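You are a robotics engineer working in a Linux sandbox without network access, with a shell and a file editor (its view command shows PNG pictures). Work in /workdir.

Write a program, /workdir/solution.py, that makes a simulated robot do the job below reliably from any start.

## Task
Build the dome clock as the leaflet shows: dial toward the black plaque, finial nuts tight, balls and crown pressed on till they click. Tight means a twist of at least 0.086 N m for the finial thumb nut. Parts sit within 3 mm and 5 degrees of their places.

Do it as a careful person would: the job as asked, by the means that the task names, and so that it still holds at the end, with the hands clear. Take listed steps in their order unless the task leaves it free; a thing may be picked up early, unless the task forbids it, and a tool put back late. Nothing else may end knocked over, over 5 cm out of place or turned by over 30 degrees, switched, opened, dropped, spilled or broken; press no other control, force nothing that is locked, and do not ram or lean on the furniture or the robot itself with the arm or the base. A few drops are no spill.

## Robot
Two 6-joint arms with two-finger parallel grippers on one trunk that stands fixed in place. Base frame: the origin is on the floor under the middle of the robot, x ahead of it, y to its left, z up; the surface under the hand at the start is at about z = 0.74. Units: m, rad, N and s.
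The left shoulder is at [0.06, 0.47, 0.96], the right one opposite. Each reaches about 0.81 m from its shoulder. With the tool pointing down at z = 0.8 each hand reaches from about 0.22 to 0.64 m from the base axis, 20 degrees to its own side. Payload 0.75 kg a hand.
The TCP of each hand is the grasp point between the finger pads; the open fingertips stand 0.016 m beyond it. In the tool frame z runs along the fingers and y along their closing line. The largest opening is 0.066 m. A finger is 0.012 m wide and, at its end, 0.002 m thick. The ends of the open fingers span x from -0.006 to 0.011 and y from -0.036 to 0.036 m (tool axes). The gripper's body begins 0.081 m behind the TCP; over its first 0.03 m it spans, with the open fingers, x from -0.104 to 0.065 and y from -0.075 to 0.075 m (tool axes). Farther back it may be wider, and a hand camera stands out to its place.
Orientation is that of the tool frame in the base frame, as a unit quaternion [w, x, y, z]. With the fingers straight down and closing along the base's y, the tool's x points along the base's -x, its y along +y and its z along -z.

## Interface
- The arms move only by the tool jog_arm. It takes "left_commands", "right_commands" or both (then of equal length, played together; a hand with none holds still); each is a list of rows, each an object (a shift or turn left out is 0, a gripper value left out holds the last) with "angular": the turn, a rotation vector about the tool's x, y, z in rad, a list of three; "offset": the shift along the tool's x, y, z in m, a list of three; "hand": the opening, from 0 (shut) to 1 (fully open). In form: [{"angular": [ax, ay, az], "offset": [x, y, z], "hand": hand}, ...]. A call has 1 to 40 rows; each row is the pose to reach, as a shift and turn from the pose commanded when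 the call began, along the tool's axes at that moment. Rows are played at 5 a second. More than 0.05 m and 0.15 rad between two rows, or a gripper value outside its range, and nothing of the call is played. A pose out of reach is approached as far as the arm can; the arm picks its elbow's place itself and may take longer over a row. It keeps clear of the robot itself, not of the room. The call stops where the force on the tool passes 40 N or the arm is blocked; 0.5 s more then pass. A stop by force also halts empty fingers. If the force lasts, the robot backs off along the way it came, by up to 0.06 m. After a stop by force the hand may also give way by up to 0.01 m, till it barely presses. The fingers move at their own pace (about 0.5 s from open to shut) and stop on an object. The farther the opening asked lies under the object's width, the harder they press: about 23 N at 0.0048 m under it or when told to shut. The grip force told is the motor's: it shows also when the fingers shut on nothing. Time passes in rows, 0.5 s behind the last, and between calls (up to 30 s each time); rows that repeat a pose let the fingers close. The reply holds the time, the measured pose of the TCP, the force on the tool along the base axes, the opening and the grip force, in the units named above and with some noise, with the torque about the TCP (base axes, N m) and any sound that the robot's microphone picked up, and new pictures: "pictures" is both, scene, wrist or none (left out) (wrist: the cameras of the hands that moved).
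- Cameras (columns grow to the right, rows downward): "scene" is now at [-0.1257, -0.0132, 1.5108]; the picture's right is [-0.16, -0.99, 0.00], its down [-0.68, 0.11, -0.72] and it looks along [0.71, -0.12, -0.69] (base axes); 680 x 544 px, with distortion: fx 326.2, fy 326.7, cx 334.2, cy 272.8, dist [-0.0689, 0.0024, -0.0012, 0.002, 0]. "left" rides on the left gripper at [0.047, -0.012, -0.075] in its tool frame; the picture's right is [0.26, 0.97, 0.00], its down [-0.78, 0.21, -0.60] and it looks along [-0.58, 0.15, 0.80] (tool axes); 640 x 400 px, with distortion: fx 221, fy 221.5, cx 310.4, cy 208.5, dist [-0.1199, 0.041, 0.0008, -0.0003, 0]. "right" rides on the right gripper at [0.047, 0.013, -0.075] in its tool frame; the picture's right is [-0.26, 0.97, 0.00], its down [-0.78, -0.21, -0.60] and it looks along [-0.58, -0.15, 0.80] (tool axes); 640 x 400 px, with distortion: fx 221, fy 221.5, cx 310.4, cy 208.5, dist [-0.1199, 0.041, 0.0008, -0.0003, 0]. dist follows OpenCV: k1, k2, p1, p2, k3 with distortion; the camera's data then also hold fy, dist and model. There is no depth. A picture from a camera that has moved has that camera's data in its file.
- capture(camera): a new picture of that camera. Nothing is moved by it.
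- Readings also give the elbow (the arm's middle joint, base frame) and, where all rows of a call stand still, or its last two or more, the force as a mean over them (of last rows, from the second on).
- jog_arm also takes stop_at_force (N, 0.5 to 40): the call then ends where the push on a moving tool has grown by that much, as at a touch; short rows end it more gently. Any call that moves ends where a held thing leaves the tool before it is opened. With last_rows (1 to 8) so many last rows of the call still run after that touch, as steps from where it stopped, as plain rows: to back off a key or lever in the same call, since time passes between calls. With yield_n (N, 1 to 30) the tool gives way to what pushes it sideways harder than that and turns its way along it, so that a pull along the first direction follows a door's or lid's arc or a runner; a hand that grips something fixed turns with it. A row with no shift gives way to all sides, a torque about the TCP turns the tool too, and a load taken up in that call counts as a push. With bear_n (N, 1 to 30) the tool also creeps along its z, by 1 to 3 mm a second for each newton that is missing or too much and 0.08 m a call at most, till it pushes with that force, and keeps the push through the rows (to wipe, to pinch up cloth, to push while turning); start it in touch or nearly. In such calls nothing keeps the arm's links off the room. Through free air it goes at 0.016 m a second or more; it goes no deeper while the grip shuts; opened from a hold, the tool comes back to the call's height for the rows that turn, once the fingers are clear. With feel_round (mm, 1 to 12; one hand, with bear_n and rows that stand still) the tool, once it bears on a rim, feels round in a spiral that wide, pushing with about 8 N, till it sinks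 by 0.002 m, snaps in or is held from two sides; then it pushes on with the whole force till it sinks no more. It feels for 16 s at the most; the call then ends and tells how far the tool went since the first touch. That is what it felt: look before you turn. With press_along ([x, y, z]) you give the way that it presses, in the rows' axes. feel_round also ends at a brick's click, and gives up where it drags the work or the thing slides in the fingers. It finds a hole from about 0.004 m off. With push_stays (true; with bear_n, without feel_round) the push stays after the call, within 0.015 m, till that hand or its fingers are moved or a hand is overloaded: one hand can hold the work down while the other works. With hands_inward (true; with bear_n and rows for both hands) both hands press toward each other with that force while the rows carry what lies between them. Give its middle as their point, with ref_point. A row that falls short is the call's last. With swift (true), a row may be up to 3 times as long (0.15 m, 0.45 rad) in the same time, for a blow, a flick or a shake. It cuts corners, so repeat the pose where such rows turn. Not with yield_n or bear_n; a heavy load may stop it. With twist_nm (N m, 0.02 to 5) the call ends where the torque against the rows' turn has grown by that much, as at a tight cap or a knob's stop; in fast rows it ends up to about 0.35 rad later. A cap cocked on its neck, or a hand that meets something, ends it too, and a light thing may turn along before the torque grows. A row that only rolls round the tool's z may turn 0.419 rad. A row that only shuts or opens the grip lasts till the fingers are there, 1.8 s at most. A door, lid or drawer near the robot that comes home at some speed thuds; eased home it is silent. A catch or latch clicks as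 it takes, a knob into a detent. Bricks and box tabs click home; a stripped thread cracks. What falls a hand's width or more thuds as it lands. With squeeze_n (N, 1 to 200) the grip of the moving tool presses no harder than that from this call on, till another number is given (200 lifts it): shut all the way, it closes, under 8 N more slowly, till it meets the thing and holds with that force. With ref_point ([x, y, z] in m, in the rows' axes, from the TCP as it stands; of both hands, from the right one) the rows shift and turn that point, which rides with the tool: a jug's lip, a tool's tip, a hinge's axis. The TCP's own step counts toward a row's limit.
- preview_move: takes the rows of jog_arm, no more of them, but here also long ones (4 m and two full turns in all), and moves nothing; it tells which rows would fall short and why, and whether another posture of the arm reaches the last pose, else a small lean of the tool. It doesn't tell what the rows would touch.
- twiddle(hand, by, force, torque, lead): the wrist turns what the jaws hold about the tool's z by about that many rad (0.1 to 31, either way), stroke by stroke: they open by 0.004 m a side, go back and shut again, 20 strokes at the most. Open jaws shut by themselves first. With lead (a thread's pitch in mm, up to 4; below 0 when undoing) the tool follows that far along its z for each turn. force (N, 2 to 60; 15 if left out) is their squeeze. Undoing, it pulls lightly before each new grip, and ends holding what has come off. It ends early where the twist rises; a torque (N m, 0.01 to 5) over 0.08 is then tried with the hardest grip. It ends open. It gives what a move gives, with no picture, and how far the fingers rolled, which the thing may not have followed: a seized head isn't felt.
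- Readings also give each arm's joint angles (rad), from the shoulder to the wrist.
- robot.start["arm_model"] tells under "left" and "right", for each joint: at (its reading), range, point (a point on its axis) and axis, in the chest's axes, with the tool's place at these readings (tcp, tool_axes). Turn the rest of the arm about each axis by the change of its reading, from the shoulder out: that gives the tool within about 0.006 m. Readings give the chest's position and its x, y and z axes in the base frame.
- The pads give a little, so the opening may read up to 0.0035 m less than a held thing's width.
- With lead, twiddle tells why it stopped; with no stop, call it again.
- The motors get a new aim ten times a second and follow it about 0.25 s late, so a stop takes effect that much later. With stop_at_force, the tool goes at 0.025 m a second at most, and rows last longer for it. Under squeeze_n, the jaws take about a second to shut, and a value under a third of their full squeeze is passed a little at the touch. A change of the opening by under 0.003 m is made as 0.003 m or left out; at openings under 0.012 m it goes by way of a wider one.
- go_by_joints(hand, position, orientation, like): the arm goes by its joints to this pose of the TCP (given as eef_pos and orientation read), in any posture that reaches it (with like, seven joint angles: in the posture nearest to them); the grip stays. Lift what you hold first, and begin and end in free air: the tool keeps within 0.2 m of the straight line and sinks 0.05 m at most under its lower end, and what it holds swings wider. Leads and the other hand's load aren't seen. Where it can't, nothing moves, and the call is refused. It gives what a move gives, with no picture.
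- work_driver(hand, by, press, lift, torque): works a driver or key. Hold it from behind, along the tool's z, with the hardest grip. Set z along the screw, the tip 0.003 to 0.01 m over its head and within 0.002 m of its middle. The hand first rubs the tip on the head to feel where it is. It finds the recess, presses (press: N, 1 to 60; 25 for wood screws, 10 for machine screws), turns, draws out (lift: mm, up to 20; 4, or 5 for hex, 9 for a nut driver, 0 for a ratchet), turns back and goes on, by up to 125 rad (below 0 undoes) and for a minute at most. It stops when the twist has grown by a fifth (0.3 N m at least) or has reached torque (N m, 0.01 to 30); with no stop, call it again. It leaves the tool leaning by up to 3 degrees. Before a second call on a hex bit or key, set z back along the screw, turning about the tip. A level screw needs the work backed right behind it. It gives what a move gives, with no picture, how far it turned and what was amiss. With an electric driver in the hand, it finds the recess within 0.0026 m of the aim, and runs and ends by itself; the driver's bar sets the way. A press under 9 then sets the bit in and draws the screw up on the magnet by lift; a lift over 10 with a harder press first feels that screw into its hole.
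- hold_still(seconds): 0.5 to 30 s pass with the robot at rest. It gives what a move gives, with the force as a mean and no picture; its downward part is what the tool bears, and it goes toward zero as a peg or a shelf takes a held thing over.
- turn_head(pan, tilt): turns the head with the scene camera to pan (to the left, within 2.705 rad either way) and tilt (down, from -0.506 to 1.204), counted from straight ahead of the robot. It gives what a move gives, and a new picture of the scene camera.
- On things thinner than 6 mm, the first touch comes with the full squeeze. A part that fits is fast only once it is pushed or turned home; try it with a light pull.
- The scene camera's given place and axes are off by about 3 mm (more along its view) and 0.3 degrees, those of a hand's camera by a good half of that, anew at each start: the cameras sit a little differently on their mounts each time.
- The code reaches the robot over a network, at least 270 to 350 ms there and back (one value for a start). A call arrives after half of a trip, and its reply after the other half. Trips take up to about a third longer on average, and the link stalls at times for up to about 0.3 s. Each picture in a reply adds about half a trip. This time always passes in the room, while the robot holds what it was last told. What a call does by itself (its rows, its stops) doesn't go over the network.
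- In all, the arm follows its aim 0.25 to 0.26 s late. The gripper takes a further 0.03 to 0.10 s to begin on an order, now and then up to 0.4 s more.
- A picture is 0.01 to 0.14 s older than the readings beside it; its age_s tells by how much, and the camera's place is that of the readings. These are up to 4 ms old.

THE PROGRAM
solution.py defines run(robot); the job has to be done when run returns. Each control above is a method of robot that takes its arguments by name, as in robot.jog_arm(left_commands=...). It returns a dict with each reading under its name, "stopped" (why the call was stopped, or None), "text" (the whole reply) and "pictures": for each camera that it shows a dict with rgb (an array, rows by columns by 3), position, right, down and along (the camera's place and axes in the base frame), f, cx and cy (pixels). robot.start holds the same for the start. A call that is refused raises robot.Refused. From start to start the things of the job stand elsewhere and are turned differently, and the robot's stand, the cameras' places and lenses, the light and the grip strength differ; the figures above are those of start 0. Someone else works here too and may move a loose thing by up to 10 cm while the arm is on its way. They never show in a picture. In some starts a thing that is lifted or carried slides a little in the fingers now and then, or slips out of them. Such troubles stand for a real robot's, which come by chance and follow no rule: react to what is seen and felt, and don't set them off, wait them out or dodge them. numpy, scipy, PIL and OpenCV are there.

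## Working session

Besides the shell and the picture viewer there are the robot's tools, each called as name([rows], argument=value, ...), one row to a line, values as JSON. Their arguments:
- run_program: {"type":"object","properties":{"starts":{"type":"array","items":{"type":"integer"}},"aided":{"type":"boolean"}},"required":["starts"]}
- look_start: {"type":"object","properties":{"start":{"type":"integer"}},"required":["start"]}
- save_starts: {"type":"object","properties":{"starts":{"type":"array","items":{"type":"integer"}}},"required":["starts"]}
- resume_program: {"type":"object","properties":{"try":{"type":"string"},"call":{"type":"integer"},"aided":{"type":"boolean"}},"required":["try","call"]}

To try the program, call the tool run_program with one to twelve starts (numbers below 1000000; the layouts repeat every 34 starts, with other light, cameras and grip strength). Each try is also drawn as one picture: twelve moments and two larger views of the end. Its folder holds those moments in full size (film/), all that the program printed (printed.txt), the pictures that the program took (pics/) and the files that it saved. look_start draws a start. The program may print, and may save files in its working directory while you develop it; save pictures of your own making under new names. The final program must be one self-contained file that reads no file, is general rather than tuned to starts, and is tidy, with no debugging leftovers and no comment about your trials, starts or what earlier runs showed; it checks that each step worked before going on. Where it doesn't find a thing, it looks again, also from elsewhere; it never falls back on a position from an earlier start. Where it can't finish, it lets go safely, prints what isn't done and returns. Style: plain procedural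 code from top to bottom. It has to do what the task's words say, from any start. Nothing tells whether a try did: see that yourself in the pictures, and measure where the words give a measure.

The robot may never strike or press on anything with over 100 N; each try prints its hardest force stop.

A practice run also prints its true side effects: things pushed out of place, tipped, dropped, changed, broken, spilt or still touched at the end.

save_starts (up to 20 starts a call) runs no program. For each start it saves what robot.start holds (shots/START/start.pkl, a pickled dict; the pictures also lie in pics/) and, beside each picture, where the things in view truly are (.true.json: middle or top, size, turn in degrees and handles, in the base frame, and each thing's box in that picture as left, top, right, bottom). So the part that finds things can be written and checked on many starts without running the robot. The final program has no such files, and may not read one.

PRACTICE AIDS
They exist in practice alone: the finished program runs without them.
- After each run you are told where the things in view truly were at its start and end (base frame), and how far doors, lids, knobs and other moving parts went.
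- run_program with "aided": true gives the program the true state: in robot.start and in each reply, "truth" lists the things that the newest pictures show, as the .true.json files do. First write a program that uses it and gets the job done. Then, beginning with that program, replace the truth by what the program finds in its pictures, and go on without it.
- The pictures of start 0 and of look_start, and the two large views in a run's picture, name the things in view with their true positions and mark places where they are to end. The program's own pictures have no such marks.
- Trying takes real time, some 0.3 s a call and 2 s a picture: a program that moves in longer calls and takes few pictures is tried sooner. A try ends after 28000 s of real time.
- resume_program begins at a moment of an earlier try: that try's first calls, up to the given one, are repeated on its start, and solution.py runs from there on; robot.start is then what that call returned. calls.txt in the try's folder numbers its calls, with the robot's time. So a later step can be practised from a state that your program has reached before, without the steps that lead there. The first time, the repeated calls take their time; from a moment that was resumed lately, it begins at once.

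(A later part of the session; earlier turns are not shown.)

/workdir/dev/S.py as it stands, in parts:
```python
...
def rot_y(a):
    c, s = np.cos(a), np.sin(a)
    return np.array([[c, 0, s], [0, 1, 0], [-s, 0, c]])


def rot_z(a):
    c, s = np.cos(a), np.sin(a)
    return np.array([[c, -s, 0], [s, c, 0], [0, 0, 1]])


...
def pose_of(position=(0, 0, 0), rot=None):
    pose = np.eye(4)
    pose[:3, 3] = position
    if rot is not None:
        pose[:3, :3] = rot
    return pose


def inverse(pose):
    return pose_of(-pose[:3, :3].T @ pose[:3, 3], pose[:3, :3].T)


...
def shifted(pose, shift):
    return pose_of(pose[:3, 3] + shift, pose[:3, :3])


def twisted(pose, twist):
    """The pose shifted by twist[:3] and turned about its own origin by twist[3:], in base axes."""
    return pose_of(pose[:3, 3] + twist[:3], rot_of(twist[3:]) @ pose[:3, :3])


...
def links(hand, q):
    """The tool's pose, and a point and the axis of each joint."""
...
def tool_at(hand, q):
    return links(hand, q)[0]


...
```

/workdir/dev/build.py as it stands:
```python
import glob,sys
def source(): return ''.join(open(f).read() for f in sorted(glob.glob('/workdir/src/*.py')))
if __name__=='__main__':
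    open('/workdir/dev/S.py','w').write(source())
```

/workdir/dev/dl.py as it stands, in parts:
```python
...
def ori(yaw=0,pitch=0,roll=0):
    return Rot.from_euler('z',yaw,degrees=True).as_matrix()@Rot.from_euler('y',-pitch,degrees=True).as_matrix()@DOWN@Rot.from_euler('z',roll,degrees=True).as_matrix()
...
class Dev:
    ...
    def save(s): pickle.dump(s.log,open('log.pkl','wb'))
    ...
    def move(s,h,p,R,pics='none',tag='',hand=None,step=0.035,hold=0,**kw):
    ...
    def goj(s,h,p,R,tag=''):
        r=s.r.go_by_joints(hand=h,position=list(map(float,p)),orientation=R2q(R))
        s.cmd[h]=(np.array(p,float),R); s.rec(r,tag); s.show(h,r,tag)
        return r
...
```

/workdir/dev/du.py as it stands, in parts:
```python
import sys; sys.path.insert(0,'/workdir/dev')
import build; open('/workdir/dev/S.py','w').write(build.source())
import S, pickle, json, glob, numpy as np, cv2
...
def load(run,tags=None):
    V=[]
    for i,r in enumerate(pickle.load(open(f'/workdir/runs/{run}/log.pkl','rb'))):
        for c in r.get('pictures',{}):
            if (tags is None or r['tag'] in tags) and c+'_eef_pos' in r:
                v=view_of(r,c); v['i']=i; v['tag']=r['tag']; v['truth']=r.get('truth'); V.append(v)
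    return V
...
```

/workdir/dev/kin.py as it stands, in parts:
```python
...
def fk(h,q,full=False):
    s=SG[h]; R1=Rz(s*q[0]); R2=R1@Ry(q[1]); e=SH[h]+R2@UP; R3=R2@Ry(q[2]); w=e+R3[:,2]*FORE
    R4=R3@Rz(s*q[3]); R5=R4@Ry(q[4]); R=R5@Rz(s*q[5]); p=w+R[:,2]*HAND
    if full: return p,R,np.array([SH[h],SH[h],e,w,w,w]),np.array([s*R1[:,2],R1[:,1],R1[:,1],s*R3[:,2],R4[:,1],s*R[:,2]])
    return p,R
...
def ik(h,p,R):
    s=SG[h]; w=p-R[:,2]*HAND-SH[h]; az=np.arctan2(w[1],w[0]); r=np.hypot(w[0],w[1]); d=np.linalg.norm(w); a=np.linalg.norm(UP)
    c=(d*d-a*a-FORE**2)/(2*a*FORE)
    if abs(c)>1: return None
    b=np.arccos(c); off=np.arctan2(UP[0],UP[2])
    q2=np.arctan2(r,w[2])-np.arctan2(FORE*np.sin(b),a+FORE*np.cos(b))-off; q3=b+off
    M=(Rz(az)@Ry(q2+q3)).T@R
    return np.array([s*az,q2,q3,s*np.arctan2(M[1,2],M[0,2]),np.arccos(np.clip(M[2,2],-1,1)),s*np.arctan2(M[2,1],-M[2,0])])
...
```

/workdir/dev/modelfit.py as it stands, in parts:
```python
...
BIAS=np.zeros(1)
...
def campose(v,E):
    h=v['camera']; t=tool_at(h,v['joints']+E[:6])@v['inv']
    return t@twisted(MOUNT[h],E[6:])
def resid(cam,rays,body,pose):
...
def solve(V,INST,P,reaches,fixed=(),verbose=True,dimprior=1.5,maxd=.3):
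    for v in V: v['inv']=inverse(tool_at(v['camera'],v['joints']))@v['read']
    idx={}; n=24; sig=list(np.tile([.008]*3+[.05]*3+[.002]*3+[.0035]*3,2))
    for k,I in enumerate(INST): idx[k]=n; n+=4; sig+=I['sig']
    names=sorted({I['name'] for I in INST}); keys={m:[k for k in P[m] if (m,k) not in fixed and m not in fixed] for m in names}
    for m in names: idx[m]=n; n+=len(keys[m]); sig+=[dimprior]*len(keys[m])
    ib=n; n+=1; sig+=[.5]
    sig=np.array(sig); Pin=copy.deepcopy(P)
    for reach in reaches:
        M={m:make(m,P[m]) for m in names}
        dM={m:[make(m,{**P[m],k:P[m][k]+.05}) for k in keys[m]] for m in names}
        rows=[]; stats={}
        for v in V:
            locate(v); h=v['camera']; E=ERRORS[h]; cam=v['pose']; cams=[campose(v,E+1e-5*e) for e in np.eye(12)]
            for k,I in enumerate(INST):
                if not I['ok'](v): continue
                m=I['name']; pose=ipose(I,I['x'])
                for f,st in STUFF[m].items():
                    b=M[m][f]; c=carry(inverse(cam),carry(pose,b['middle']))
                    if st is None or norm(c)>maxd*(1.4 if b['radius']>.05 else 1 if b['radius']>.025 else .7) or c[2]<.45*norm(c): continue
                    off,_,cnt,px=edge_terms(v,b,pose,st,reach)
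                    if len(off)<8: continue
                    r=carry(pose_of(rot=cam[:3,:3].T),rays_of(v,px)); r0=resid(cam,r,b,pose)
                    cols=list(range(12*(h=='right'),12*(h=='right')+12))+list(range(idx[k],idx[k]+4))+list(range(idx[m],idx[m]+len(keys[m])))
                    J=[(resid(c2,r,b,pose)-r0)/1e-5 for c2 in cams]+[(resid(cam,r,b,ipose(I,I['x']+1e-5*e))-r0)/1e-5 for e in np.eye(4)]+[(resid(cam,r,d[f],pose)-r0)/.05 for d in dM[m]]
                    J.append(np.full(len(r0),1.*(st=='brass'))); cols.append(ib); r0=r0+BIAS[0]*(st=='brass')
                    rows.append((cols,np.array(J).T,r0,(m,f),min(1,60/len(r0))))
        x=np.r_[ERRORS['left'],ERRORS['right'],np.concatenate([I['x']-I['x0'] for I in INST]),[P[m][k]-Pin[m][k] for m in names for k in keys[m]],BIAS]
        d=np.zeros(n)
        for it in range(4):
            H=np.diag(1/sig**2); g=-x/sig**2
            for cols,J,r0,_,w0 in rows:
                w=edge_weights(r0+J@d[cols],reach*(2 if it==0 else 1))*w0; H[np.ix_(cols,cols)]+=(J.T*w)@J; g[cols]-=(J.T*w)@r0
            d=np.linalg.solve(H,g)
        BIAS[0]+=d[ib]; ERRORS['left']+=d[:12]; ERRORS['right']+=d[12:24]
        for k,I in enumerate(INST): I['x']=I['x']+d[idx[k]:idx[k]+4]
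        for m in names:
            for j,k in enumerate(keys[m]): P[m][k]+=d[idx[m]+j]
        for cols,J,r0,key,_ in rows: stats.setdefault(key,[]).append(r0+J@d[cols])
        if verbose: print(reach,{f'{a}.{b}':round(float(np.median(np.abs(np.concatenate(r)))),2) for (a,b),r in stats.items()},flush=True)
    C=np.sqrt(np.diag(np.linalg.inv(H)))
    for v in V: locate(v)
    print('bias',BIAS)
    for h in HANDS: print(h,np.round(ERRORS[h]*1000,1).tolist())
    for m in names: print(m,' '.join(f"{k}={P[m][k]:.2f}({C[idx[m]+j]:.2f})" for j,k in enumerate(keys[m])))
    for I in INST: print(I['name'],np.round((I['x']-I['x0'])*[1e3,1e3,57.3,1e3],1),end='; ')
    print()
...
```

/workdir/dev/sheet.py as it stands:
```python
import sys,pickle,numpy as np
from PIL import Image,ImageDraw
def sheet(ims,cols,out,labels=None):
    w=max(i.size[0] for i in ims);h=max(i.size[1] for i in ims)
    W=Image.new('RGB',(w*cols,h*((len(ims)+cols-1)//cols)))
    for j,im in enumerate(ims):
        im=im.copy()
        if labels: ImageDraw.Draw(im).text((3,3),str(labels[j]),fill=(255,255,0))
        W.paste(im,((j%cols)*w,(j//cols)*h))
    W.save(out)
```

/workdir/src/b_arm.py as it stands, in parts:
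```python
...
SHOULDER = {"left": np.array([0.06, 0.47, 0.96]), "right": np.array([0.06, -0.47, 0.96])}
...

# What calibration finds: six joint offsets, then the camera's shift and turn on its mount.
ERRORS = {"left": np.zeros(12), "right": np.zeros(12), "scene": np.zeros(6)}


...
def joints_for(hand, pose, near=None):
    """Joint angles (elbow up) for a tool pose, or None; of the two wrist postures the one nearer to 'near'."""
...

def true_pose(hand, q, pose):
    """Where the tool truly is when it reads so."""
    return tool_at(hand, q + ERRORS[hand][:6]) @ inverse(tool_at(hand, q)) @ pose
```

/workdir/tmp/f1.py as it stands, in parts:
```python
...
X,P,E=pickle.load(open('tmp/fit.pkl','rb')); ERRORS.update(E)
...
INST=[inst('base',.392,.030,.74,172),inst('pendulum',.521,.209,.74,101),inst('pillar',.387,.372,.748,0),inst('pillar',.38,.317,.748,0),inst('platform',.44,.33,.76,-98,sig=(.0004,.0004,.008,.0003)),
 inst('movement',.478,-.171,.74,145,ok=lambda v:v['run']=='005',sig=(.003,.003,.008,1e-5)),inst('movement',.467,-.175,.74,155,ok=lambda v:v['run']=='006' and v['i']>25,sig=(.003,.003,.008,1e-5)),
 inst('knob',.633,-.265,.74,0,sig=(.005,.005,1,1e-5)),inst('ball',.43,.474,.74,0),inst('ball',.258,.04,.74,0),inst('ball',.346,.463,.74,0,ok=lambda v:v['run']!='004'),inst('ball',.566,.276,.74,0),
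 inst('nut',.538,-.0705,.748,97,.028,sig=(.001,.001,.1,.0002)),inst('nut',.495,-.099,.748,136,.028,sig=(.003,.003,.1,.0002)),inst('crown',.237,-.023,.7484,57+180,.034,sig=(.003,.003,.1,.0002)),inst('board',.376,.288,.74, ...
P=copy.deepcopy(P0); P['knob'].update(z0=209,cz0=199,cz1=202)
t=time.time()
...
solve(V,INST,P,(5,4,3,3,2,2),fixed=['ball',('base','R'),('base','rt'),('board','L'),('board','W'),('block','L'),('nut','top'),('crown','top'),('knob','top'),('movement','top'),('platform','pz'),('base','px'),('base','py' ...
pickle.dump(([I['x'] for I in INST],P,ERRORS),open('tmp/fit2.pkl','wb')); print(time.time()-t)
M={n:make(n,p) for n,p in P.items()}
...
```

```bash
cd /workdir; python3 - <<'E'
s=open('dev/modelfit.py').read()
s=s.replace("""    h=v['camera']; t=tool_at(h,v['joints']+E[:6])@v['inv']
    return t@twisted(MOUNT[h],E[6:])""","""    h=v['camera']; t=shifted(tool_at(h,v['joints']+E[:6]+E[12:18]*v['tau'])@v['inv'],E[18:21])
    return t@twisted(MOUNT[h],E[6:12])
NE=21
EXTRA={'g':1e-7,'s':1e-7}
def locate(v):
    if 'tau' not in v:
        t,Pt,A=links(v['camera'],v['joints']); c=t[:3,3]-t[:3,2]*.1
        v['tau']=np.array([A[j]@np.cross(c-Pt[j],-UP) for j in range(6)])/np.array([1,.4,.3,.1,.1,.1])
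    v['pose']=campose(v,ERRORS[v['camera']])""")
s=s.replace("idx={}; n=24; sig=list(np.tile([.008]*3+[.05]*3+[.002]*3+[.0035]*3,2))","for h in HANDS: ERRORS[h]=np.r_[ERRORS[h],np.zeros(NE)][:NE]\n    idx={}; n=2*NE; sig=list(np.tile([.008]*3+[.05]*3+[.002]*3+[.0035]*3+[EXTRA['g']]*6+[EXTRA['s']]*3,2))")
s=s.replace("np.eye(12)]","np.eye(NE)]").replace("range(12*(h=='right'),12*(h=='right')+12)","range(NE*(h=='right'),NE*(h=='right')+NE)").replace("d[:12]; ERRORS['right']+=d[12:24]","d[:NE]; ERRORS['right']+=d[NE:2*NE]")
open('dev/modelfit.py','w').write(s)
s=open('tmp/f1.py').read()
a=s.index("P=copy.deepcopy"); 
s=s[:a].replace("fit.pkl","fit2.pkl")+"""
for I,x in zip(INST,X): I['x']=x
BIAS[0]=.5
fixed=['ball',('base','R'),('base','rt'),('board','L'),('board','W'),('block','L'),('nut','top'),('crown','top'),('knob','top'),('movement','top'),('platform','pz'),('base','px'),('base','py'),('base','pz0'),('base','pz1'),'crown','nut','knob']
EXTRA.update(eval(sys.argv[1]))
solve(V,INST,P,(3,3,2,2),fixed=fixed)
pickle.dump(([I['x'] for I in INST],P,ERRORS),open('tmp/fit3%s.pkl'%sys.argv[2],'wb'))
"""
open('tmp/f3.py','w').write(s)
E
(python3 tmp/f3.py "dict(g=.02)" g | tail -n 16 | grep -v '^\(crown\|nut\|knob\|ball\|pend\)' | cut -c1-520 > tmp/o1 &  python3 tmp/f3.py "dict(s=.004)" s | tail -n 16 | grep -v '^\(crown\|nut\|knob\|ball\|pend\)'| cut -c1-520 > tmp/o2; wait); cat tmp/o1 tmp/o2
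```

```text
2 {'base.disc': 0.32, 'base.top': 0.29, 'base.tips': 0.59, 'base.hole': 0.59, 'base.socket': 0.52, 'pendulum.all': 0.39, 'platform.plate': 0.36, 'platform.holes': 0.32, 'board.all': 0.2, 'ball.all': 0.53, 'pillar.all': 0.25, 'platform.pins': 0.51, 'crown.all': 0.21, 'block.all': 0.31, 'movement.all': 0.36, 'block.hole': 0.19, 'nut.all': 0.4, 'knob.all': 0.17}
bias [0.54]
left [10.1, -3.3, 6.1, -25.5, -19.6, 24.6, -2.0, -0.5, 0.2, -1.9, -1.7, 0.5, 0.0, 4.1, -1.2, -2.8, -0.2, 0.0, -0.0, 0.0, 0.0]
right [11.3, -11.1, 7.3, -0.6, -33.0, 61.6, -0.6, -0.0, -1.1, 2.0, -4.3, 0.4, 0.0, 3.5, -0.4, 12.5, 0.4, 0.0, -0.0, -0.0, -0.0]
base h0=12.45(0.14) R1=71.68(0.33) h1=20.03(0.33) R2=61.63(0.03) h2=27.36(0.08) sr=8.63(0.07) sh=32.66(0.24) rod=47.71(0.06) rr=1.46(0.04) hr=3.47(0.12)
block t=19.24(0.15) hr=3.15(0.06)
board t=7.02(0.09)
movement w=24.17(0.07) y0=-14.18(0.42) y1=13.76(0.44) h=60.75(0.15) dr=31.25(0.10) dz=35.58(0.17) dy0=-18.70(0.44) dy1=-14.18(0.49) sr=7.64(0.94) sy=0.29(1.00)
pillar r=7.40(0.04) fr=9.37(0.03) fh=5.03(0.24)
platform L=58.47(0.06) w=15.18(0.05) t=3.59(0.18) pin=13.97(0.08) pr=2.46(0.06) hole=48.83(0.07) hr=2.94(0.05)
base [1.2 0.6 0.1 0. ]; pendulum [ 1.1  0.5  0.2 -0. ]; pillar [ 2.   0.8  0.  -0. ]; pillar [ 1.4  0.4 -0.  -0. ]; platform [ 1.   0.2  0.2 -0.8]; movement [1.9 0.2 0.2 0. ]; movement [ 1.6  0.6  0.6 -0. ]; knob [  2.7   1.9 -19.5   0. ]; ball [ 0.1  0.   0.  -0. ]; ball [ 0.6 -0.5 -0.  -0. ]; ball [0. 0. 0. 0.]; ball [-0.1 -0.   0.  -0. ]; nut [ 0.2 -0.9  1.7 -0.1]; nut [ 0.3 -0.4  0.7 -0.2]; crown [ 2.1 -1.5  0.7 -0.1]; board [1.3 0.7 0.2 0. ]; block [3.2 0.8 0.3 0. ]; 
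2 {'base.disc': 0.3, 'base.top': 0.27, 'base.tips': 0.52, 'base.hole': 0.61, 'base.socket': 0.44, 'pendulum.all': 0.4, 'platform.plate': 0.36, 'platform.holes': 0.32, 'board.all': 0.19, 'ball.all': 0.4, 'pillar.all': 0.25, 'platform.pins': 0.44, 'crown.all': 0.22, 'block.all': 0.21, 'movement.all': 0.35, 'block.hole': 0.23, 'nut.all': 0.34, 'knob.all': 0.4}
bias [0.48]
left [8.9, 3.6, 2.1, -25.6, -19.6, 25.0, -1.8, -0.5, 0.5, -1.7, -2.1, 1.0, 0.0, 0.0, 0.0, 0.0, -0.0, 0.0, -2.1, -0.4, 1.1]
right [1.8, -7.5, 0.7, -0.9, -32.7, 61.0, -0.6, -0.1, -1.6, 1.1, -3.8, 0.6, 0.0, -0.0, -0.0, 0.0, -0.0, 0.0, -7.4, 0.1, -2.3]
base h0=13.12(0.14) R1=71.97(0.33) h1=20.16(0.33) R2=61.86(0.03) h2=27.51(0.07) sr=8.65(0.07) sh=32.91(0.23) rod=48.04(0.06) rr=1.47(0.04) hr=3.52(0.12)
block t=18.19(0.14) hr=3.19(0.06)
board t=7.36(0.08)
movement w=24.20(0.07) y0=-14.26(0.64) y1=13.78(0.63) h=60.44(0.15) dr=31.10(0.10) dz=35.98(0.18) dy0=-18.59(0.63) dy1=-14.26(0.65) sr=7.34(0.35) sy=0.52(0.73)
pillar r=7.35(0.04) fr=9.33(0.03) fh=4.86(0.28)
platform L=58.52(0.06) w=15.12(0.05) t=3.59(0.18) pin=13.98(0.08) pr=2.48(0.06) hole=48.95(0.07) hr=2.94(0.05)
base [ 0.2 -0.2 -0.1  0. ]; pendulum [ 0.4  0.2  0.2 -0. ]; pillar [ 0.9  0.6 -0.  -0. ]; pillar [ 0.3  0.1 -0.  -0. ]; platform [ 0.   0.1  0.3 -0.9]; movement [-0.6 -1.8  0.2  0. ]; movement [-0.9 -2.   0.2 -0. ]; knob [  2.   -2.1 -26.6   0. ]; ball [-0.8  0.1  0.  -0. ]; ball [-0.3 -0.7  0.  -0. ]; ball [0. 0. 0. 0.]; ball [-0.4  0.1 -0.  -0. ]; nut [-1.1 -3.5  0.5  0.2]; nut [-1.8 -3.   0.3  0.1]; crown [-0.1 -0.7  0.1 -0.1]; board [0.2 0.4 0.2 0. ]; block [ 0.2  0.3 -0.  -0. ]; 
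```

```bash
cd /workdir; python3 - <<'E'
s=open('dev/modelfit.py').read()
s=s.replace("""    return t@twisted(MOUNT[h],E[6:12])""","""    t=shifted(t,v['up']@E[23:26]+v['fo']@E[26:29]); sh=pose_of(SHOULDER[h]); t=twisted(sh,np.r_[0,0,0,E[21:23],0])@inverse(sh)@t
    return t@twisted(MOUNT[h],E[6:12])""").replace("NE=21","NE=29").replace("EXTRA={'g':1e-7,'s':1e-7}","EXTRA={'g':1e-7,'s':1e-7,'t':1e-7,'l':1e-7}").replace("[EXTRA['s']]*3,2)","[EXTRA['s']]*3+[EXTRA['t']]*2+[EXTRA['l']]*6,2)")
s=s.replace("        v['tau']=np","        q=v['joints']; v['up']=rot_z(MIRROR[v['camera']]*q[0])@rot_y(q[1]); v['fo']=v['up']@rot_y(q[2])\n        v['tau']=np")
s=s.replace("    C=np.sqrt(np.diag(np.linalg.inv(H)))","    C=np.sqrt(np.diag(np.linalg.inv(H))); print('cost',sum(w0*np.minimum((r0+J@d[cols])**2,1).sum() for cols,J,r0,_,w0 in rows)/sum(w0*len(r0) for cols,J,r0,_,w0 in rows)); print('sd',np.round(C[NE:2*NE]*1e3,1))")
open('dev/modelfit.py','w').write(s)
s=open('tmp/f3.py').read().replace('fit2.pkl','fit3s.pkl').replace("(3,3,2,2)","(4,3,2,2,2)")
open('tmp/f3.py','w').write(s)
E
f(){ python3 tmp/f3.py "$1" $2 | tail -n 18 | grep '^\(cost\|left\|right\|sd\|base \[\)' | cut -c1-520 > tmp/o$2; }
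(f "dict(s=.004)" a & f "dict(l=.004)" b; wait; f "dict(s=.004,t=.01)" c & f "dict(s=.004,t=.01,l=.004,g=.01)" d; wait); cat tmp/o[abcd]
```

```text
Traceback (most recent call last):
Traceback (most recent call last):
  File "/workdir/tmp/f3.py", line 6, in <module>
    for v in load(run):
             ~~~~^^^^^
  File "/workdir/dev/du.py", line 13, in load
    v=view_of(r,c); v['i']=i; v['tag']=r['tag']; v['truth']=r.get('truth'); V.append(v)
  File "/workdir/dev/S.py", line 261, in view_of
    locate(view)
    ~~~~~~^^^^^^
  File "/workdir/dev/S.py", line 273, in locate
    view["pose"] = view["tool"] @ twisted(MOUNT[camera], ERRORS[camera][6:])
                                  ~~~~~~~^^^^^^^^^^^^^^^^^^^^^^^^^^^^^^^^^^^
  File "/workdir/tmp/f3.py", line 6, in <module>
    for v in load(run):
             ~~~~^^^^^
  File "/workdir/dev/S.py", line 82, in twisted
    return pose_of(pose[:3, 3] + twist[:3], rot_of(twist[3:]) @ pose[:3, :3])
                                            ~~~~~~^^^^^^^^^^^
  File "/workdir/dev/S.py", line 33, in rot_of
    return cv2.Rodrigues(np.array(vector, float))[0]
           ~~~~~~~~~~~~~^^^^^^^^^^^^^^^^^^^^^^^^^
  File "/workdir/dev/du.py", line 13, in load
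    v=view_of(r,c); v['i']=i; v['tag']=r['tag']; v['truth']=r.get('truth'); V.append(v)
  File "/workdir/dev/S.py", line 261, in view_of
    locate(view)
    ~~~~~~^^^^^^
  File "/workdir/dev/S.py", line 273, in locate
    view["pose"] = view["tool"] @ twisted(MOUNT[camera], ERRORS[camera][6:])
                                  ~~~~~~~^^^^^^^^^^^^^^^^^^^^^^^^^^^^^^^^^^^
  File "/workdir/dev/S.py", line 82, in twisted
    return pose_of(pose[:3, 3] + twist[:3], rot_of(twist[3:]) @ pose[:3, :3])
                                            ~~~~~~^^^^^^^^^^^
  File "/workdir/dev/S.py", line 33, in rot_of
    return cv2.Rodrigues(np.array(vector, float))[0]
           ~~~~~~~~~~~~~^^^^^^^^^^^^^^^^^^^^^^^^^
cv2.error: OpenCV(4.12.0) /io/opencv/modules/calib3d/src/calibration_base.cpp:131: error: (-2:Unspecified error) in function 'void cv::Rodrigues(cv::InputArray, cv::OutputArray, cv::OutputArray)'
> Input matrix must be 1x3 or 3x1 for a rotation vector, or 3x3 for a rotation matrix:
>     '((srcSz == Size(3, 1) || srcSz == Size(1, 3)) && srccn == 1) || (srcSz == Size(1, 1) && srccn == 3) || (srcSz == Size(3, 3) && srccn == 1)'
> where
>     'srcSz' is [1 x 12]

cv2.error: OpenCV(4.12.0) /io/opencv/modules/calib3d/src/calibration_base.cpp:131: error: (-2:Unspecified error) in function 'void cv::Rodrigues(cv::InputArray, cv::OutputArray, cv::OutputArray)'
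> Input matrix must be 1x3 or 3x1 for a rotation vector, or 3x3 for a rotation matrix:
>     '((srcSz == Size(3, 1) || srcSz == Size(1, 3)) && srccn == 1) || (srcSz == Size(1, 1) && srccn == 3) || (srcSz == Size(3, 3) && srccn == 1)'
> where
>     'srcSz' is [1 x 12]

Traceback (most recent call last):
  File "/workdir/tmp/f3.py", line 6, in <module>
    for v in load(run):
             ~~~~^^^^^
  File "/workdir/dev/du.py", line 13, in load
    v=view_of(r,c); v['i']=i; v['tag']=r['tag']; v['truth']=r.get('truth'); V.append(v)
  File "/workdir/dev/S.py", line 261, in view_of
    locate(view)
    ~~~~~~^^^^^^
  File "/workdir/dev/S.py", line 273, in locate
    view["pose"] = view["tool"] @ twisted(MOUNT[camera], ERRORS[camera][6:])
                                  ~~~~~~~^^^^^^^^^^^^^^^^^^^^^^^^^^^^^^^^^^^
  File "/workdir/dev/S.py", line 82, in twisted
    return pose_of(pose[:3, 3] + twist[:3], rot_of(twist[3:]) @ pose[:3, :3])
                                            ~~~~~~^^^^^^^^^^^
  File "/workdir/dev/S.py", line 33, in rot_of
    return cv2.Rodrigues(np.array(vector, float))[0]
           ~~~~~~~~~~~~~^^^^^^^^^^^^^^^^^^^^^^^^^
cv2.error: OpenCV(4.12.0) /io/opencv/modules/calib3d/src/calibration_base.cpp:131: error: (-2:Unspecified error) in function 'void cv::Rodrigues(cv::InputArray, cv::OutputArray, cv::OutputArray)'
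> Input matrix must be 1x3 or 3x1 for a rotation vector, or 3x3 for a rotation matrix:
>     '((srcSz == Size(3, 1) || srcSz == Size(1, 3)) && srccn == 1) || (srcSz == Size(1, 1) && srccn == 3) || (srcSz == Size(3, 3) && srccn == 1)'
> where
>     'srcSz' is [1 x 12]

Traceback (most recent call last):
  File "/workdir/tmp/f3.py", line 6, in <module>
    for v in load(run):
             ~~~~^^^^^
  File "/workdir/dev/du.py", line 13, in load
    v=view_of(r,c); v['i']=i; v['tag']=r['tag']; v['truth']=r.get('truth'); V.append(v)
  File "/workdir/dev/S.py", line 261, in view_of
    locate(view)
    ~~~~~~^^^^^^
  File "/workdir/dev/S.py", line 273, in locate
    view["pose"] = view["tool"] @ twisted(MOUNT[camera], ERRORS[camera][6:])
                                  ~~~~~~~^^^^^^^^^^^^^^^^^^^^^^^^^^^^^^^^^^^
  File "/workdir/dev/S.py", line 82, in twisted
    return pose_of(pose[:3, 3] + twist[:3], rot_of(twist[3:]) @ pose[:3, :3])
                                            ~~~~~~^^^^^^^^^^^
  File "/workdir/dev/S.py", line 33, in rot_of
    return cv2.Rodrigues(np.array(vector, float))[0]
           ~~~~~~~~~~~~~^^^^^^^^^^^^^^^^^^^^^^^^^
cv2.error: OpenCV(4.12.0) /io/opencv/modules/calib3d/src/calibration_base.cpp:131: error: (-2:Unspecified error) in function 'void cv::Rodrigues(cv::InputArray, cv::OutputArray, cv::OutputArray)'
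> Input matrix must be 1x3 or 3x1 for a rotation vector, or 3x3 for a rotation matrix:
>     '((srcSz == Size(3, 1) || srcSz == Size(1, 3)) && srccn == 1) || (srcSz == Size(1, 1) && srccn == 3) || (srcSz == Size(3, 3) && srccn == 1)'
> where
>     'srcSz' is [1 x 12]
```

```bash
cd /workdir; sed -i 's/ERRORS\[camera\]\[6:\]/ERRORS[camera][6:12]/' src/d_vision.py; python3 -c "
import sys; sys.path.insert(0,'dev'); import du"
sed -i "s/^import build; open('\/workdir\/dev\/S.py','w').write(build.source())/import build\nif open('\/workdir\/dev\/S.py').read()!=build.source(): open('\/workdir\/dev\/S.py','w').write(build.source())/" dev/du.py
export OMP_NUM_THREADS=1 OPENBLAS_NUM_THREADS=1
f(){ python3 tmp/f3.py "$1" $2 2>&1 | tail -n 18 | grep '^\(cost\|left\|right\|sd\|base \[\|.*Error\)' | cut -c1-520 > tmp/o$2; }
(f "dict(s=.004)" a & f "dict(l=.004)" b; wait; f "dict(s=.004,t=.01)" c & f "dict(s=.004,t=.01,l=.004,g=.01)" d; wait); cat tmp/o[abcd]
```

```text
cost 0.230544887752782
sd [0.7 0.6 0.4 0.2 0.3 3.4 0.1 0.2 0.2 0.2 0.3 3.4 0.  0.  0.  0.  0.  0.  0.4 0.3 0.3 0.  0.  0.  0.  0.  0.  0.  0. ]
left [9.1, 3.1, 2.5, -25.6, -19.9, 25.3, -1.9, -0.5, 0.6, -1.8, -2.1, 1.2, 0.0, 0.0, 0.0, 0.0, -0.0, 0.0, -2.1, -0.3, 1.1, 0.0, -0.0, 0.0, 0.0, 0.0, -0.0, 0.0, -0.0]
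right [1.8, -7.6, 0.6, -0.9, -32.7, 60.9, -0.6, -0.1, -1.6, 1.0, -3.8, 0.6, 0.0, -0.0, -0.0, 0.0, -0.0, 0.0, -7.5, 0.0, -2.3, 0.0, 0.0, 0.0, -0.0, 0.0, -0.0, -0.0, 0.0]
base [ 0.2 -0.2  0.   0. ]; pendulum [ 0.4  0.2  0.1 -0. ]; pillar [ 0.8  0.6  0.  -0. ]; pillar [ 0.3  0.1  0.  -0. ]; platform [-0.   0.1  0.2 -0.8]; movement [-0.5 -1.7  0.2  0. ]; movement [-0.8 -1.9  0.1 -0. ]; knob [  2.1  -2.2 -25.1   0. ]; ball [-0.7  0.1  0.  -0. ]; ball [-0.4 -0.7  0.  -0. ]; ball [0. 0. 0. 0.]; ball [-0.4  0.1 -0.  -0. ]; nut [-1.2 -3.5  0.4  0.2]; nut [-1.8 -3.   0.4  0.2]; crown [-0.2 -0.8  0.1 -0.1]; board [0.2 0.4 0.2 0. ]; block [ 0.1  0.3 -0.  -0. ]; 
cost 0.24014465032436616
sd [0.4 4.7 4.7 0.2 0.3 3.5 0.1 0.2 0.2 0.2 0.3 3.4 0.  0.  0.  0.  0.  0.  0.  0.  0.  0.  0.  1.4 2.8 0.3 0.2 2.8 0.1]
left [11.7, -0.3, 6.4, -25.3, -20.3, 25.2, -1.9, -0.5, 0.2, -1.9, -2.1, 1.0, 0.0, 0.0, -0.0, 0.0, -0.0, 0.0, -0.0, 0.0, 0.0, 0.0, -0.0, 1.0, 0.1, -0.7, -0.2, 0.1, -0.9]
right [13.6, -1.5, -0.5, -0.9, -33.8, 62.1, -0.7, -0.1, -1.1, 1.4, -4.4, 0.5, 0.0, -0.0, 0.0, 0.0, 0.0, 0.0, -0.0, -0.0, -0.0, 0.0, 0.0, -1.4, -0.4, -1.6, -0.2, -0.4, -1.0]
base [0.4 0.4 0.3 0. ]; pendulum [ 0.7  0.1  0.  -0. ]; pillar [ 1.8  0.4 -0.  -0. ]; pillar [ 1.1  0.1 -0.  -0. ]; platform [ 0.7 -0.1  0.1 -1. ]; movement [1.2 0.3 0.4 0. ]; movement [ 0.8  0.3  0.5 -0. ]; knob [  1.9   2.4 -20.8   0. ]; ball [ 0.  -0.4  0.  -0. ]; ball [ 0.5 -0.5 -0.  -0. ]; ball [0. 0. 0. 0.]; ball [-0.4 -0.3 -0.  -0. ]; nut [-1.  -1.2  1.5  0. ]; nut [-1.  -0.8  0.9  0. ]; crown [ 1.5 -2.   0.8 -0.2]; board [0.9 0.4 0.1 0. ]; block [3.3 1.  0.5 0. ]; 
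cost 0.22325303468603647
sd [0.7 1.1 0.4 0.2 0.3 3.5 0.1 0.2 0.2 0.2 0.3 3.5 0.  0.  0.  0.  0.  0.  0.4 0.3 0.4 0.9 0.8 0.  0.  0.  0.  0.  0. ]
left [7.9, -1.0, 3.3, -25.5, -19.0, 24.9, -1.6, -0.4, 0.6, -1.3, -2.9, 1.0, 0.0, -0.0, -0.0, 0.0, 0.0, 0.0, -2.9, -1.7, 0.5, 5.3, -1.1, -0.0, 0.0, -0.0, -0.0, 0.0, 0.0]
right [1.5, -14.9, 1.5, -1.1, -32.7, 61.2, -0.6, -0.2, -1.2, 0.5, -3.3, 0.4, 0.0, -0.0, -0.0, 0.0, -0.0, 0.0, -6.4, -0.2, -0.6, -3.7, 10.4, -0.0, -0.0, -0.0, 0.0, -0.0, -0.0]
base [ 0.2 -0.3 -0.5  0. ]; pendulum [ 0.3  0.2  0.2 -0. ]; pillar [ 0.4  0.5  0.  -0. ]; pillar [-0.  -0.1 -0.  -0. ]; platform [-0.3  0.   0.2 -0.7]; movement [-0.6 -2.2  0.3  0. ]; movement [-0.5 -2.3  0.2 -0. ]; knob [ 0.  -3.4 -7.8  0. ]; ball [0.1 0.6 0.  0. ]; ball [-0.3 -0.4  0.  -0. ]; ball [0. 0. 0. 0.]; ball [-0.   0.4 -0.  -0. ]; nut [-1.2 -4.2  0.3 -0.1]; nut [-1.7 -3.6  0.1 -0.2]; crown [-0.3 -0.8  0.3  0.1]; board [0.  0.4 0.2 0. ]; block [ 0.1 -0.2  0.1 -0. ]; 
cost 0.22109603080186468
sd [ 0.8  3.8  3.6  0.2  0.4  3.4  0.1  0.2  0.4  0.2  0.3  3.4 10.   0.9  1.   2.7  0.9 10.   0.5  0.4  0.6  1.1  1.   1.1  2.8  0.3  0.2  2.8  0.3]
left [8.5, -3.4, 4.8, -25.3, -19.1, 25.0, -1.8, -0.4, 0.5, -1.3, -2.5, 0.5, 0.0, 1.0, -0.5, -0.4, -0.5, 0.0, -2.8, -2.1, 0.3, 6.2, -1.3, -0.1, 0.2, -0.3, -0.1, 0.2, 0.2]
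right [1.1, -7.9, -2.8, -0.6, -31.6, 60.1, -0.7, -0.2, -2.4, 0.5, -3.4, 0.9, 0.0, -3.9, -2.8, 9.5, -1.4, 0.0, -5.8, 0.6, -1.7, -6.4, 12.8, -0.7, -0.0, -0.1, 0.3, -0.0, -1.7]
base [ 0.2 -0.3 -0.4  0. ]; pendulum [ 0.3  0.2  0.1 -0. ]; pillar [ 0.4  0.4 -0.  -0. ]; pillar [-0.  -0.1 -0.  -0. ]; platform [-0.3 -0.   0.2 -0.7]; movement [-0.8 -1.9  0.3 -0. ]; movement [-0.6 -2.3  0.3 -0. ]; knob [  0.6  -3.  -21.9   0. ]; ball [0.  0.6 0.  0. ]; ball [-0.1 -0.4  0.  -0. ]; ball [0. 0. 0. 0.]; ball [-0.1  0.4  0.  -0. ]; nut [-1.4 -4.4  0.3 -0.1]; nut [-1.9 -3.8  0.1 -0.1]; crown [-0.1 -0.8  0.3  0.1]; board [0.  0.4 0.2 0. ]; block [ 0.2 -0.1  0.  -0. ]; 
```

```bash
cd /workdir
python3 -c "
import pickle
X,P,E=pickle.load(open('tmp/fit3c.pkl','rb'))
for m,p in P.items(): print(m,{k:round(float(v),1) for k,v in p.items()})
"; cat runs/007_start1/log.txt | cut -c1-150 | sed -n '1,200p' | awk 'NR<=4 || (NR>44)' | cut -c1-135; grep -i -m5 "text" runs/007_start1/calls.txt; python3 -c "
import pickle
L=pickle.load(open('runs/006_start12/log.pkl','rb'))
print(L[0]['text']); print([k for k in L[3]])
for r in L:
    if r['stopped']: print(r['tag'],repr(r['stopped']))
print(L[55]['text'])"
```

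```text
base {'R': 77.0, 'h0': 12.6, 'R1': 71.9, 'h1': 19.5, 'R2': 61.9, 'h2': 27.1, 'sr': 8.8, 'sh': 32.1, 'rod': 48.4, 'rr': 1.7, 'rt': 113.0, 'px': 20.0, 'py': 79.0, 'pz0': 2.0, 'pz1': 14.0, 'hr': 3.4}
pendulum {'fr': 4.0, 'hr': 8.2, 'hz0': 13.6, 'hz1': 19.1, 'hz2': 22.1, 'sr': 3.4, 'kr': 5.8, 'kz': 46.2, 'aw': 4.5, 'az0': 15.1, 'az1': 18.1, 'pr': 6.2, 'arm': 24.9, 'pz0': 14.2, 'pz1': 17.5, 'pinr': 2.0, 'pinz': 24.0}
ball {'r': 10.5, 'c': 8.5}
pillar {'r': 7.3, 'fr': 9.3, 'fh': 5.2}
platform {'L': 58.5, 'w': 15.0, 't': 3.9, 'pin': 14.0, 'pr': 2.5, 'pz': 13.0, 'hole': 49.0, 'hr': 2.9}
nut {'r': 8.1, 'h': 13.5, 'nr': 4.2, 'nz': 16.4, 'br': 5.4, 'bz': 19.3, 'bz2': 20.7, 'tr': 1.3, 'top': 28.0}
crown {'pr': 2.7, 'pz': 8.5, 'cr': 5.8, 'cz': 9.6, 'nr': 4.0, 'nz': 11.4, 'r': 8.5, 'z0': 15.3, 'z1': 24.7, 'fr': 2.5, 'fz': 26.8, 'br': 3.1, 'bz': 30.5, 'top': 34.0}
movement {'w': 24.2, 'y0': -14.0, 'y1': 14.2, 'h': 59.9, 'dr': 30.9, 'dz': 35.5, 'dy0': -18.4, 'dy1': -13.9, 'sr': 7.2, 'sy': 0.9, 'top': 70.7}
knob {'r': 12.2, 'z0': 208.8, 'top': 222.0, 'nr': 6.0, 'cr': 14.1, 'cz0': 197.8, 'cz1': 202.0}
board {'L': 115.0, 'W': 85.0, 't': 7.5}
block {'L': 25.0, 't': 18.4, 'hr': 3.2}
finger {'x0': 0.0, 'x1': 9.5, 'tz': 16.0, 'y0': -0.5, 'y1': 2.5, 'rx0': -22.0, 'rx1': 15.0, 'ry0': 6.0, 'ry1': 27.0}
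   1.7  right at [ 0.2219 -0.4487  1.0988] err [ 1.9  1.3 -1.2] [0.1 0.3 0.2] F [2.5, 0.8, 1.7] T [0.01, -0.02, -0.03] w 0.066 g 0.1 No
   3.4  left at [0.2791 0.0048 0.9209] err [-0.9  4.8 -9.1] [1.2 0.6 0.4] F [-1.5, 4.4, -1.6] T [0.0, -0.01, 0.05] w 0.066 g 0.2 None [
   4.5 step left at [0.2792 0.0044 0.9207] err [ 0.5  5.  -8.9] [1.2 0.4 0.3] F [-2.2, 2.9, -0.5] T [0.04, -0.04, 0.0] w 0.066 g 0.0 No
   5.5 step left at [0.2787 0.004  0.9206] err [ 1.3  5.2 -8.5] [1.2 0.2 0.3] F [-2.6, 4.7, -0.5] T [0.05, 0.0, -0.03] w 0.066 g 0.0 No
  49.2 step left at [ 0.2673 -0.0013  0.9157] err [ 1.6  5.4 -9.5] [ 1.4  0.  -0.2] F [-0.7, 1.8, -1.1] T [0.07, 0.0, -0.03] w 0.066 g 
  50.3 step left at [ 0.2654 -0.0019  0.9152] err [ 1.   5.3 -9.5] [ 1.3  0.6 -0. ] F [-1.4, 4.5, -0.7] T [-0.06, 0.0, 0.01] w 0.066 g 
  51.4 step left at [ 0.2654 -0.0019  0.9153] err [ 1.   5.3 -9.4] [ 1.3  0.6 -0. ] F [-1.6, 5.7, -1.2] T [-0.09, 0.01, -0.04] w 0.066 
  52.4 step left at [ 0.2654 -0.0021  0.9153] err [ 1.   5.1 -9.4] [ 1.3  0.6 -0. ] F [-1.9, 5.8, -1.2] T [-0.08, -0.02, -0.02] w 0.066
  53.5 step left at [ 0.2654 -0.0022  0.9153] err [ 1.   5.  -9.4] [ 1.3  0.6 -0. ] F [-1.7, 4.4, -0.1] T [-0.05, 0.0, -0.02] w 0.066 g
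  54.8 up left at [0.2776 0.0023 0.9365] err [ -2.4   2.3 -23.5] [2.7 1.3 0.2] F [0.2, -0.7, -1.8] T [-0.05, -0.01, 0.06] w 0.066 g 0.1
  55.8 down left at [2.788e-01 4.000e-04 9.254e-01] err [ -1.2   0.4 -14.6] [1.9 0.8 0.1] F [0.9, -4.9, -0.2] T [0.0, 0.07, 0.05] w 0.0
  56.9 down left at [2.791e-01 2.000e-04 9.187e-01] err [ -0.9   0.2 -11.3] [1.5 0.7 0.2] F [1.0, -2.9, 0.5] T [0.0, 0.03, 0.07] w 0.06
  58.0 down left at [2.789e-01 4.000e-04 9.148e-01] err [ -1.1   0.4 -10.2] [1.2 0.6 0.1] F [0.3, -2.8, 1.9] T [-0.01, 0.02, 0.03] w 0.
  59.0 down left at [0.2784 0.0015 0.9097] err [ -1.6   1.5 -10.3] [1.4 0.6 0.2] F [0.8, -2.1, 0.1] T [0.02, 0.03, 0.05] w 0.066 g 0.0 
  60.1 down left at [0.2787 0.0017 0.906 ] err [-1.3  1.7 -9. ] [1.2 0.6 0.2] F [-0.2, -1.7, 0.5] T [0.05, 0.04, 0.07] w 0.066 g 0.2 No
  61.2 down left at [0.2786 0.0017 0.9023] err [-1.4  1.7 -7.7] [1.  0.5 0.2] F [0.0, -1.4, 0.6] T [0.06, 0.01, 0.02] w 0.066 g 0.1 Non
  62.2 down left at [0.2783 0.0017 0.8996] err [-1.7  1.7 -5.4] [0.9 0.4 0.1] F [-0.3, 0.0, 2.0] T [0.05, 0.05, 0.05] w 0.066 g 0.0 Non
  63.6 up left at [0.2768 0.0051 0.9364] err [ -3.2   5.1 -23.6] [2.6 1.2 0.2] F [-0.5, -0.3, -1.3] T [-0.04, 0.02, 0.02] w 0.066 g 0.0
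  64.9 down left at [0.2786 0.0019 0.9279] err [ -1.4   1.9 -12.1] [1.4 0.6 0.1] F [0.7, -3.5, 0.2] T [0.04, 0.05, 0.03] w 0.066 g 0.0 
  66.1 down left at [0.2789 0.0013 0.9219] err [-1.1  1.3 -8.1] [1.  0.5 0.1] F [0.2, -1.7, 0.9] T [0.04, 0.05, 0.0] w 0.066 g 0.0 None
  67.4 down left at [0.2787 0.0016 0.9178] err [-1.3  1.6 -7.2] [0.9 0.4 0.2] F [0.4, 0.9, 1.7] T [0.02, 0.06, 0.03] w 0.066 g 0.0 None
  68.7 down left at [0.2789 0.0012 0.9132] err [-1.1  1.2 -6.8] [0.8 0.4 0.2] F [0.6, -0.2, 1.5] T [0.09, 0.07, 0.0] w 0.066 g 0.0 None
  69.9 down left at [2.790e-01 9.000e-04 9.085e-01] err [-1.   0.9 -6.5] [0.8 0.4 0.2] F [0.0, -1.1, 0.9] T [0.07, 0.03, -0.04] w 0.066
  71.2 down left at [0.2789 0.0016 0.9036] err [-1.1  1.6 -6.4] [0.8 0.4 0.2] F [-1.0, -0.7, 1.7] T [0.02, 0.03, 0.02] w 0.066 g 0.1 No
  72.5 down left at [0.2794 0.0009 0.8983] err [-0.6  0.9 -6.7] [0.9 0.4 0.2] F [0.0, -0.5, 0.6] T [0.02, 0.01, 0.07] w 0.066 g 0.1 Non
  73.7 up left at [0.278  0.0038 0.9381] err [ -2.    3.8 -21.9] [2.7 1.3 0.2] F [-0.3, -0.8, -2.0] T [-0.04, 0.0, 0.05] w 0.066 g 0.1 
  75.2 down left at [0.2789 0.0018 0.9267] err [ -1.1   1.8 -13.3] [1.7 0.8 0. ] F [1.4, -5.0, 1.2] T [0.05, 0.08, 0.04] w 0.066 g 0.1 
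  76.7 down left at [0.2789 0.002  0.919 ] err [ -1.1   2.  -11. ] [1.4 0.7 0.2] F [1.1, -3.1, 1.6] T [0.04, 0.02, 0.05] w 0.066 g 0.1 
  78.1 down left at [0.2793 0.0019 0.9167] err [-0.7  1.9 -8.3] [1.3 0.5 0.1] F [1.0, -1.3, 1.0] T [0.09, 0.03, 0.0] w 0.066 g 0.1 None
  79.6 down left at [0.279  0.0021 0.9121] err [-1.   2.1 -7.9] [1.2 0.4 0.1] F [1.4, -2.3, 0.9] T [0.02, 0.01, 0.03] w 0.066 g 0.0 Non
  81.0 down left at [0.2788 0.0026 0.9082] err [-1.2  2.6 -6.8] [1.1 0.4 0.2] F [0.1, -0.6, 1.1] T [0.04, 0.03, 0.03] w 0.066 g 0.1 Non
  82.5 down left at [0.2793 0.002  0.9049] err [-0.7  2.  -5.1] [0.9 0.3 0.2] F [-0.2, -0.4, 2.9] T [0.08, 0.07, 0.03] w 0.066 g 0.0 No
  84.0 down left at [0.2794 0.0017 0.9001] err [-0.6  1.7 -4.9] [1.  0.3 0.2] F [0.4, -0.6, 0.9] T [0.07, 0.06, 0.01] w 0.066 g 0.2 Non
time: 2.3
left_eef_pos: [0.4048, 0.3006, 1.0128]
left_orientation: [-0.009, 0.001, 1.0, 0.005]
left_wrist_force: [-1.6, 0.0, -0.5]
left_wrist_torque: [-0.06, -0.03, 0.01]
left_gripper_width: 0.066
left_gripper_force: 0.2
left_joint angles: [0.457, 0.105, 0.0, 1.599, -0.002, 1.459, 0.456]
left_elbow: [0.141, 0.43, 1.2519]
right_eef_pos: [0.2868, -0.1419, 1.0107]
right_orientation: [0.375, -0.421, 0.801, 0.199]
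right_wrist_force: [2.8, 3.0, 0.1]
right_wrist_torque: [-0.05, 0.04, -0.02]
right_gripper_width: 0.066
right_gripper_force: 0.1
right_joint angles: [0.962, -0.284, 0.0, 2.288, 0.033, 0.26, -0.035]
right_elbow: [0.0451, -0.492, 1.2649]
chest position: [-0.0001, 0.0001, 0.9601]
chest axes: [[1.0, 0.0, 0.0], [0.0, 1.0, 0.0], [0.0, 0.0, 1.0]]
head pan, tilt: [0.063, 0.77]
['stopped', 'text', 'time', 'left_eef_pos', 'left_orientation', 'left_wrist_force', 'left_mean force', 'left_wrist_torque', 'left_gripper_width', 'left_gripper_force', 'left_joint angles', 'left_elbow', 'right_eef_pos', 'right_orientation', 'right_wrist_force', 'right_mean force', 'right_wrist_torque', 'right_gripper_width', 'right_gripper_force', 'right_joint angles', 'right_elbow', "left joints allow a turn about the tool's z of", 'chest position', 'chest axes', 'head pan, tilt', 'truth', 'pictures', 'tag', 'cmd']
press 'stopped in row 2 (left hand): the force on the tool passed its limit at 51 N (the readings are from after the stop); the commanded pose is now the measured one'
press 'stopped in row 3 (left hand): the force on the tool passed its limit at 41 N (the readings are from after the stop); the commanded pose is now the measured one'
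press 'stopped in row 3 (left hand): the force on the tool passed its limit at 42 N (the readings are from after the stop); the commanded pose is now the measured one'
time: 117.6
left_eef_pos: [0.2763, 0.13, 0.7571]
left_orientation: [0.009, 0.467, 0.884, 0.001]
left_wrist_force: [-3.5, 7.5, 21.3]
left_mean force: [-4.12, 7.5, 18.44]
left_wrist_torque: [0.34, 0.23, 0.01]
left_gripper_width: 0.0
left_gripper_force: 0.0
left_joint angles: [1.009, 0.545, 0.0, 1.894, -0.017, 0.691, 0.049]
left_elbow: [0.1701, 0.295, 1.1861]
right_eef_pos: [0.2194, -0.4498, 1.0958]
right_orientation: [-0.008, -0.003, 1.0, -0.002]
right_wrist_force: [-0.3, 0.4, 0.6]
right_mean force: [-0.26, -0.31, -0.34]
right_wrist_torque: [0.02, -0.06, -0.02]
right_gripper_width: 0.066
right_gripper_force: 0.1
right_joint angles: [0.127, -0.637, 0.0, 2.011, -0.002, 1.784, 0.12]
right_elbow: [-0.0687, -0.487, 1.2372]
left joints allow a turn about the tool's z of: [2.967, -2.967]
chest position: [-0.0003, 0.0002, 0.9601]
chest axes: [[1.0, 0.0, 0.0003], [0.0, 1.0, -0.0001], [-0.0003, 0.0001, 1.0]]
head pan, tilt: [0.063, 0.77]
stops so far: 2, the hardest at 51 N
```

```bash
cd /workdir; python3 - <<'E'
s=open('src/b_arm.py').read()
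s=s.replace('''# What calibration finds: six joint offsets, then the camera's shift and turn on its mount.
ERRORS = {"left": np.zeros(12), "right": np.zeros(12), "scene": np.zeros(6)}
''','''# What calibration finds for an arm: six joint offsets, the shoulder's shift (3) and lean (2), and the
# camera's shift and turn on its mount (6). For the scene camera: its shift and turn.
ARM_SPREAD = np.array([0.009] * 3 + [0.05] * 3 + [0.004] * 3 + [0.008] * 2 + [0.002] * 3 + [0.0035] * 3)
ERROR_SPREAD = {"left": ARM_SPREAD, "right": ARM_SPREAD, "scene": np.array([0.004] * 3 + [0.006] * 3)}
ERRORS = {name: np.zeros(len(spread)) for name, spread in ERROR_SPREAD.items()}
''')
a=s.index('def true_pose')
s=s[:a]+'''def shoulder_error(hand):
    shoulder = pose_of(SHOULDER[hand])
    return twisted(shoulder, np.r_[ERRORS[hand][6:11], 0]) @ inverse(shoulder)


def true_tool(hand, q):
    """Where the tool truly is when the joints read q."""
    return shoulder_error(hand) @ tool_at(hand, q + ERRORS[hand][:6])


def true_pose(hand, q, read):
    """The same, with the finer digits of the pose that was read."""
    return true_tool(hand, q) @ inverse(tool_at(hand, q)) @ read


def true_joints(hand, pose, near=None):
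    """The joint readings at which the tool truly has that pose, or None."""
    q = joints_for(hand, inverse(shoulder_error(hand)) @ pose, near)
    return None if q is None else q - ERRORS[hand][:6]
'''
open('src/b_arm.py','w').write(s)
s=open('src/d_vision.py').read()
s=s.replace("ERRORS[camera][6:12]","ERRORS[camera][11:]")
open('src/d_vision.py','w').write(s)
E
cat > solution.py <<'E'
import sys; sys.path.insert(0,'/workdir/dev')
from dl import *
import kin
def run(robot):
    D=Dev(robot); h='left'
    D.goj('right',[0.22,-0.45,1.1],ori(0,0))
    p=np.array([0.30,0.0,0.90]); R=ori(-65,0)
    D.goj(h,p+[0,0,.05],R); D.move(h,p,R,hold=1); q=kin.ik(h,p,R)
    for j in (4,3,0,2,5):
        for s in [1]*7+[-1]*14+[1]*7:
            q=q+s*0.003*np.eye(6)[j]*(1.5 if j==2 else 1); D.move(h,*kin.fk(h,q),tag='step%d'%j)
    D.save()
E
python3 -c "
import sys; sys.path.insert(0,'dev'); import du"
```

```text
(no output)
```

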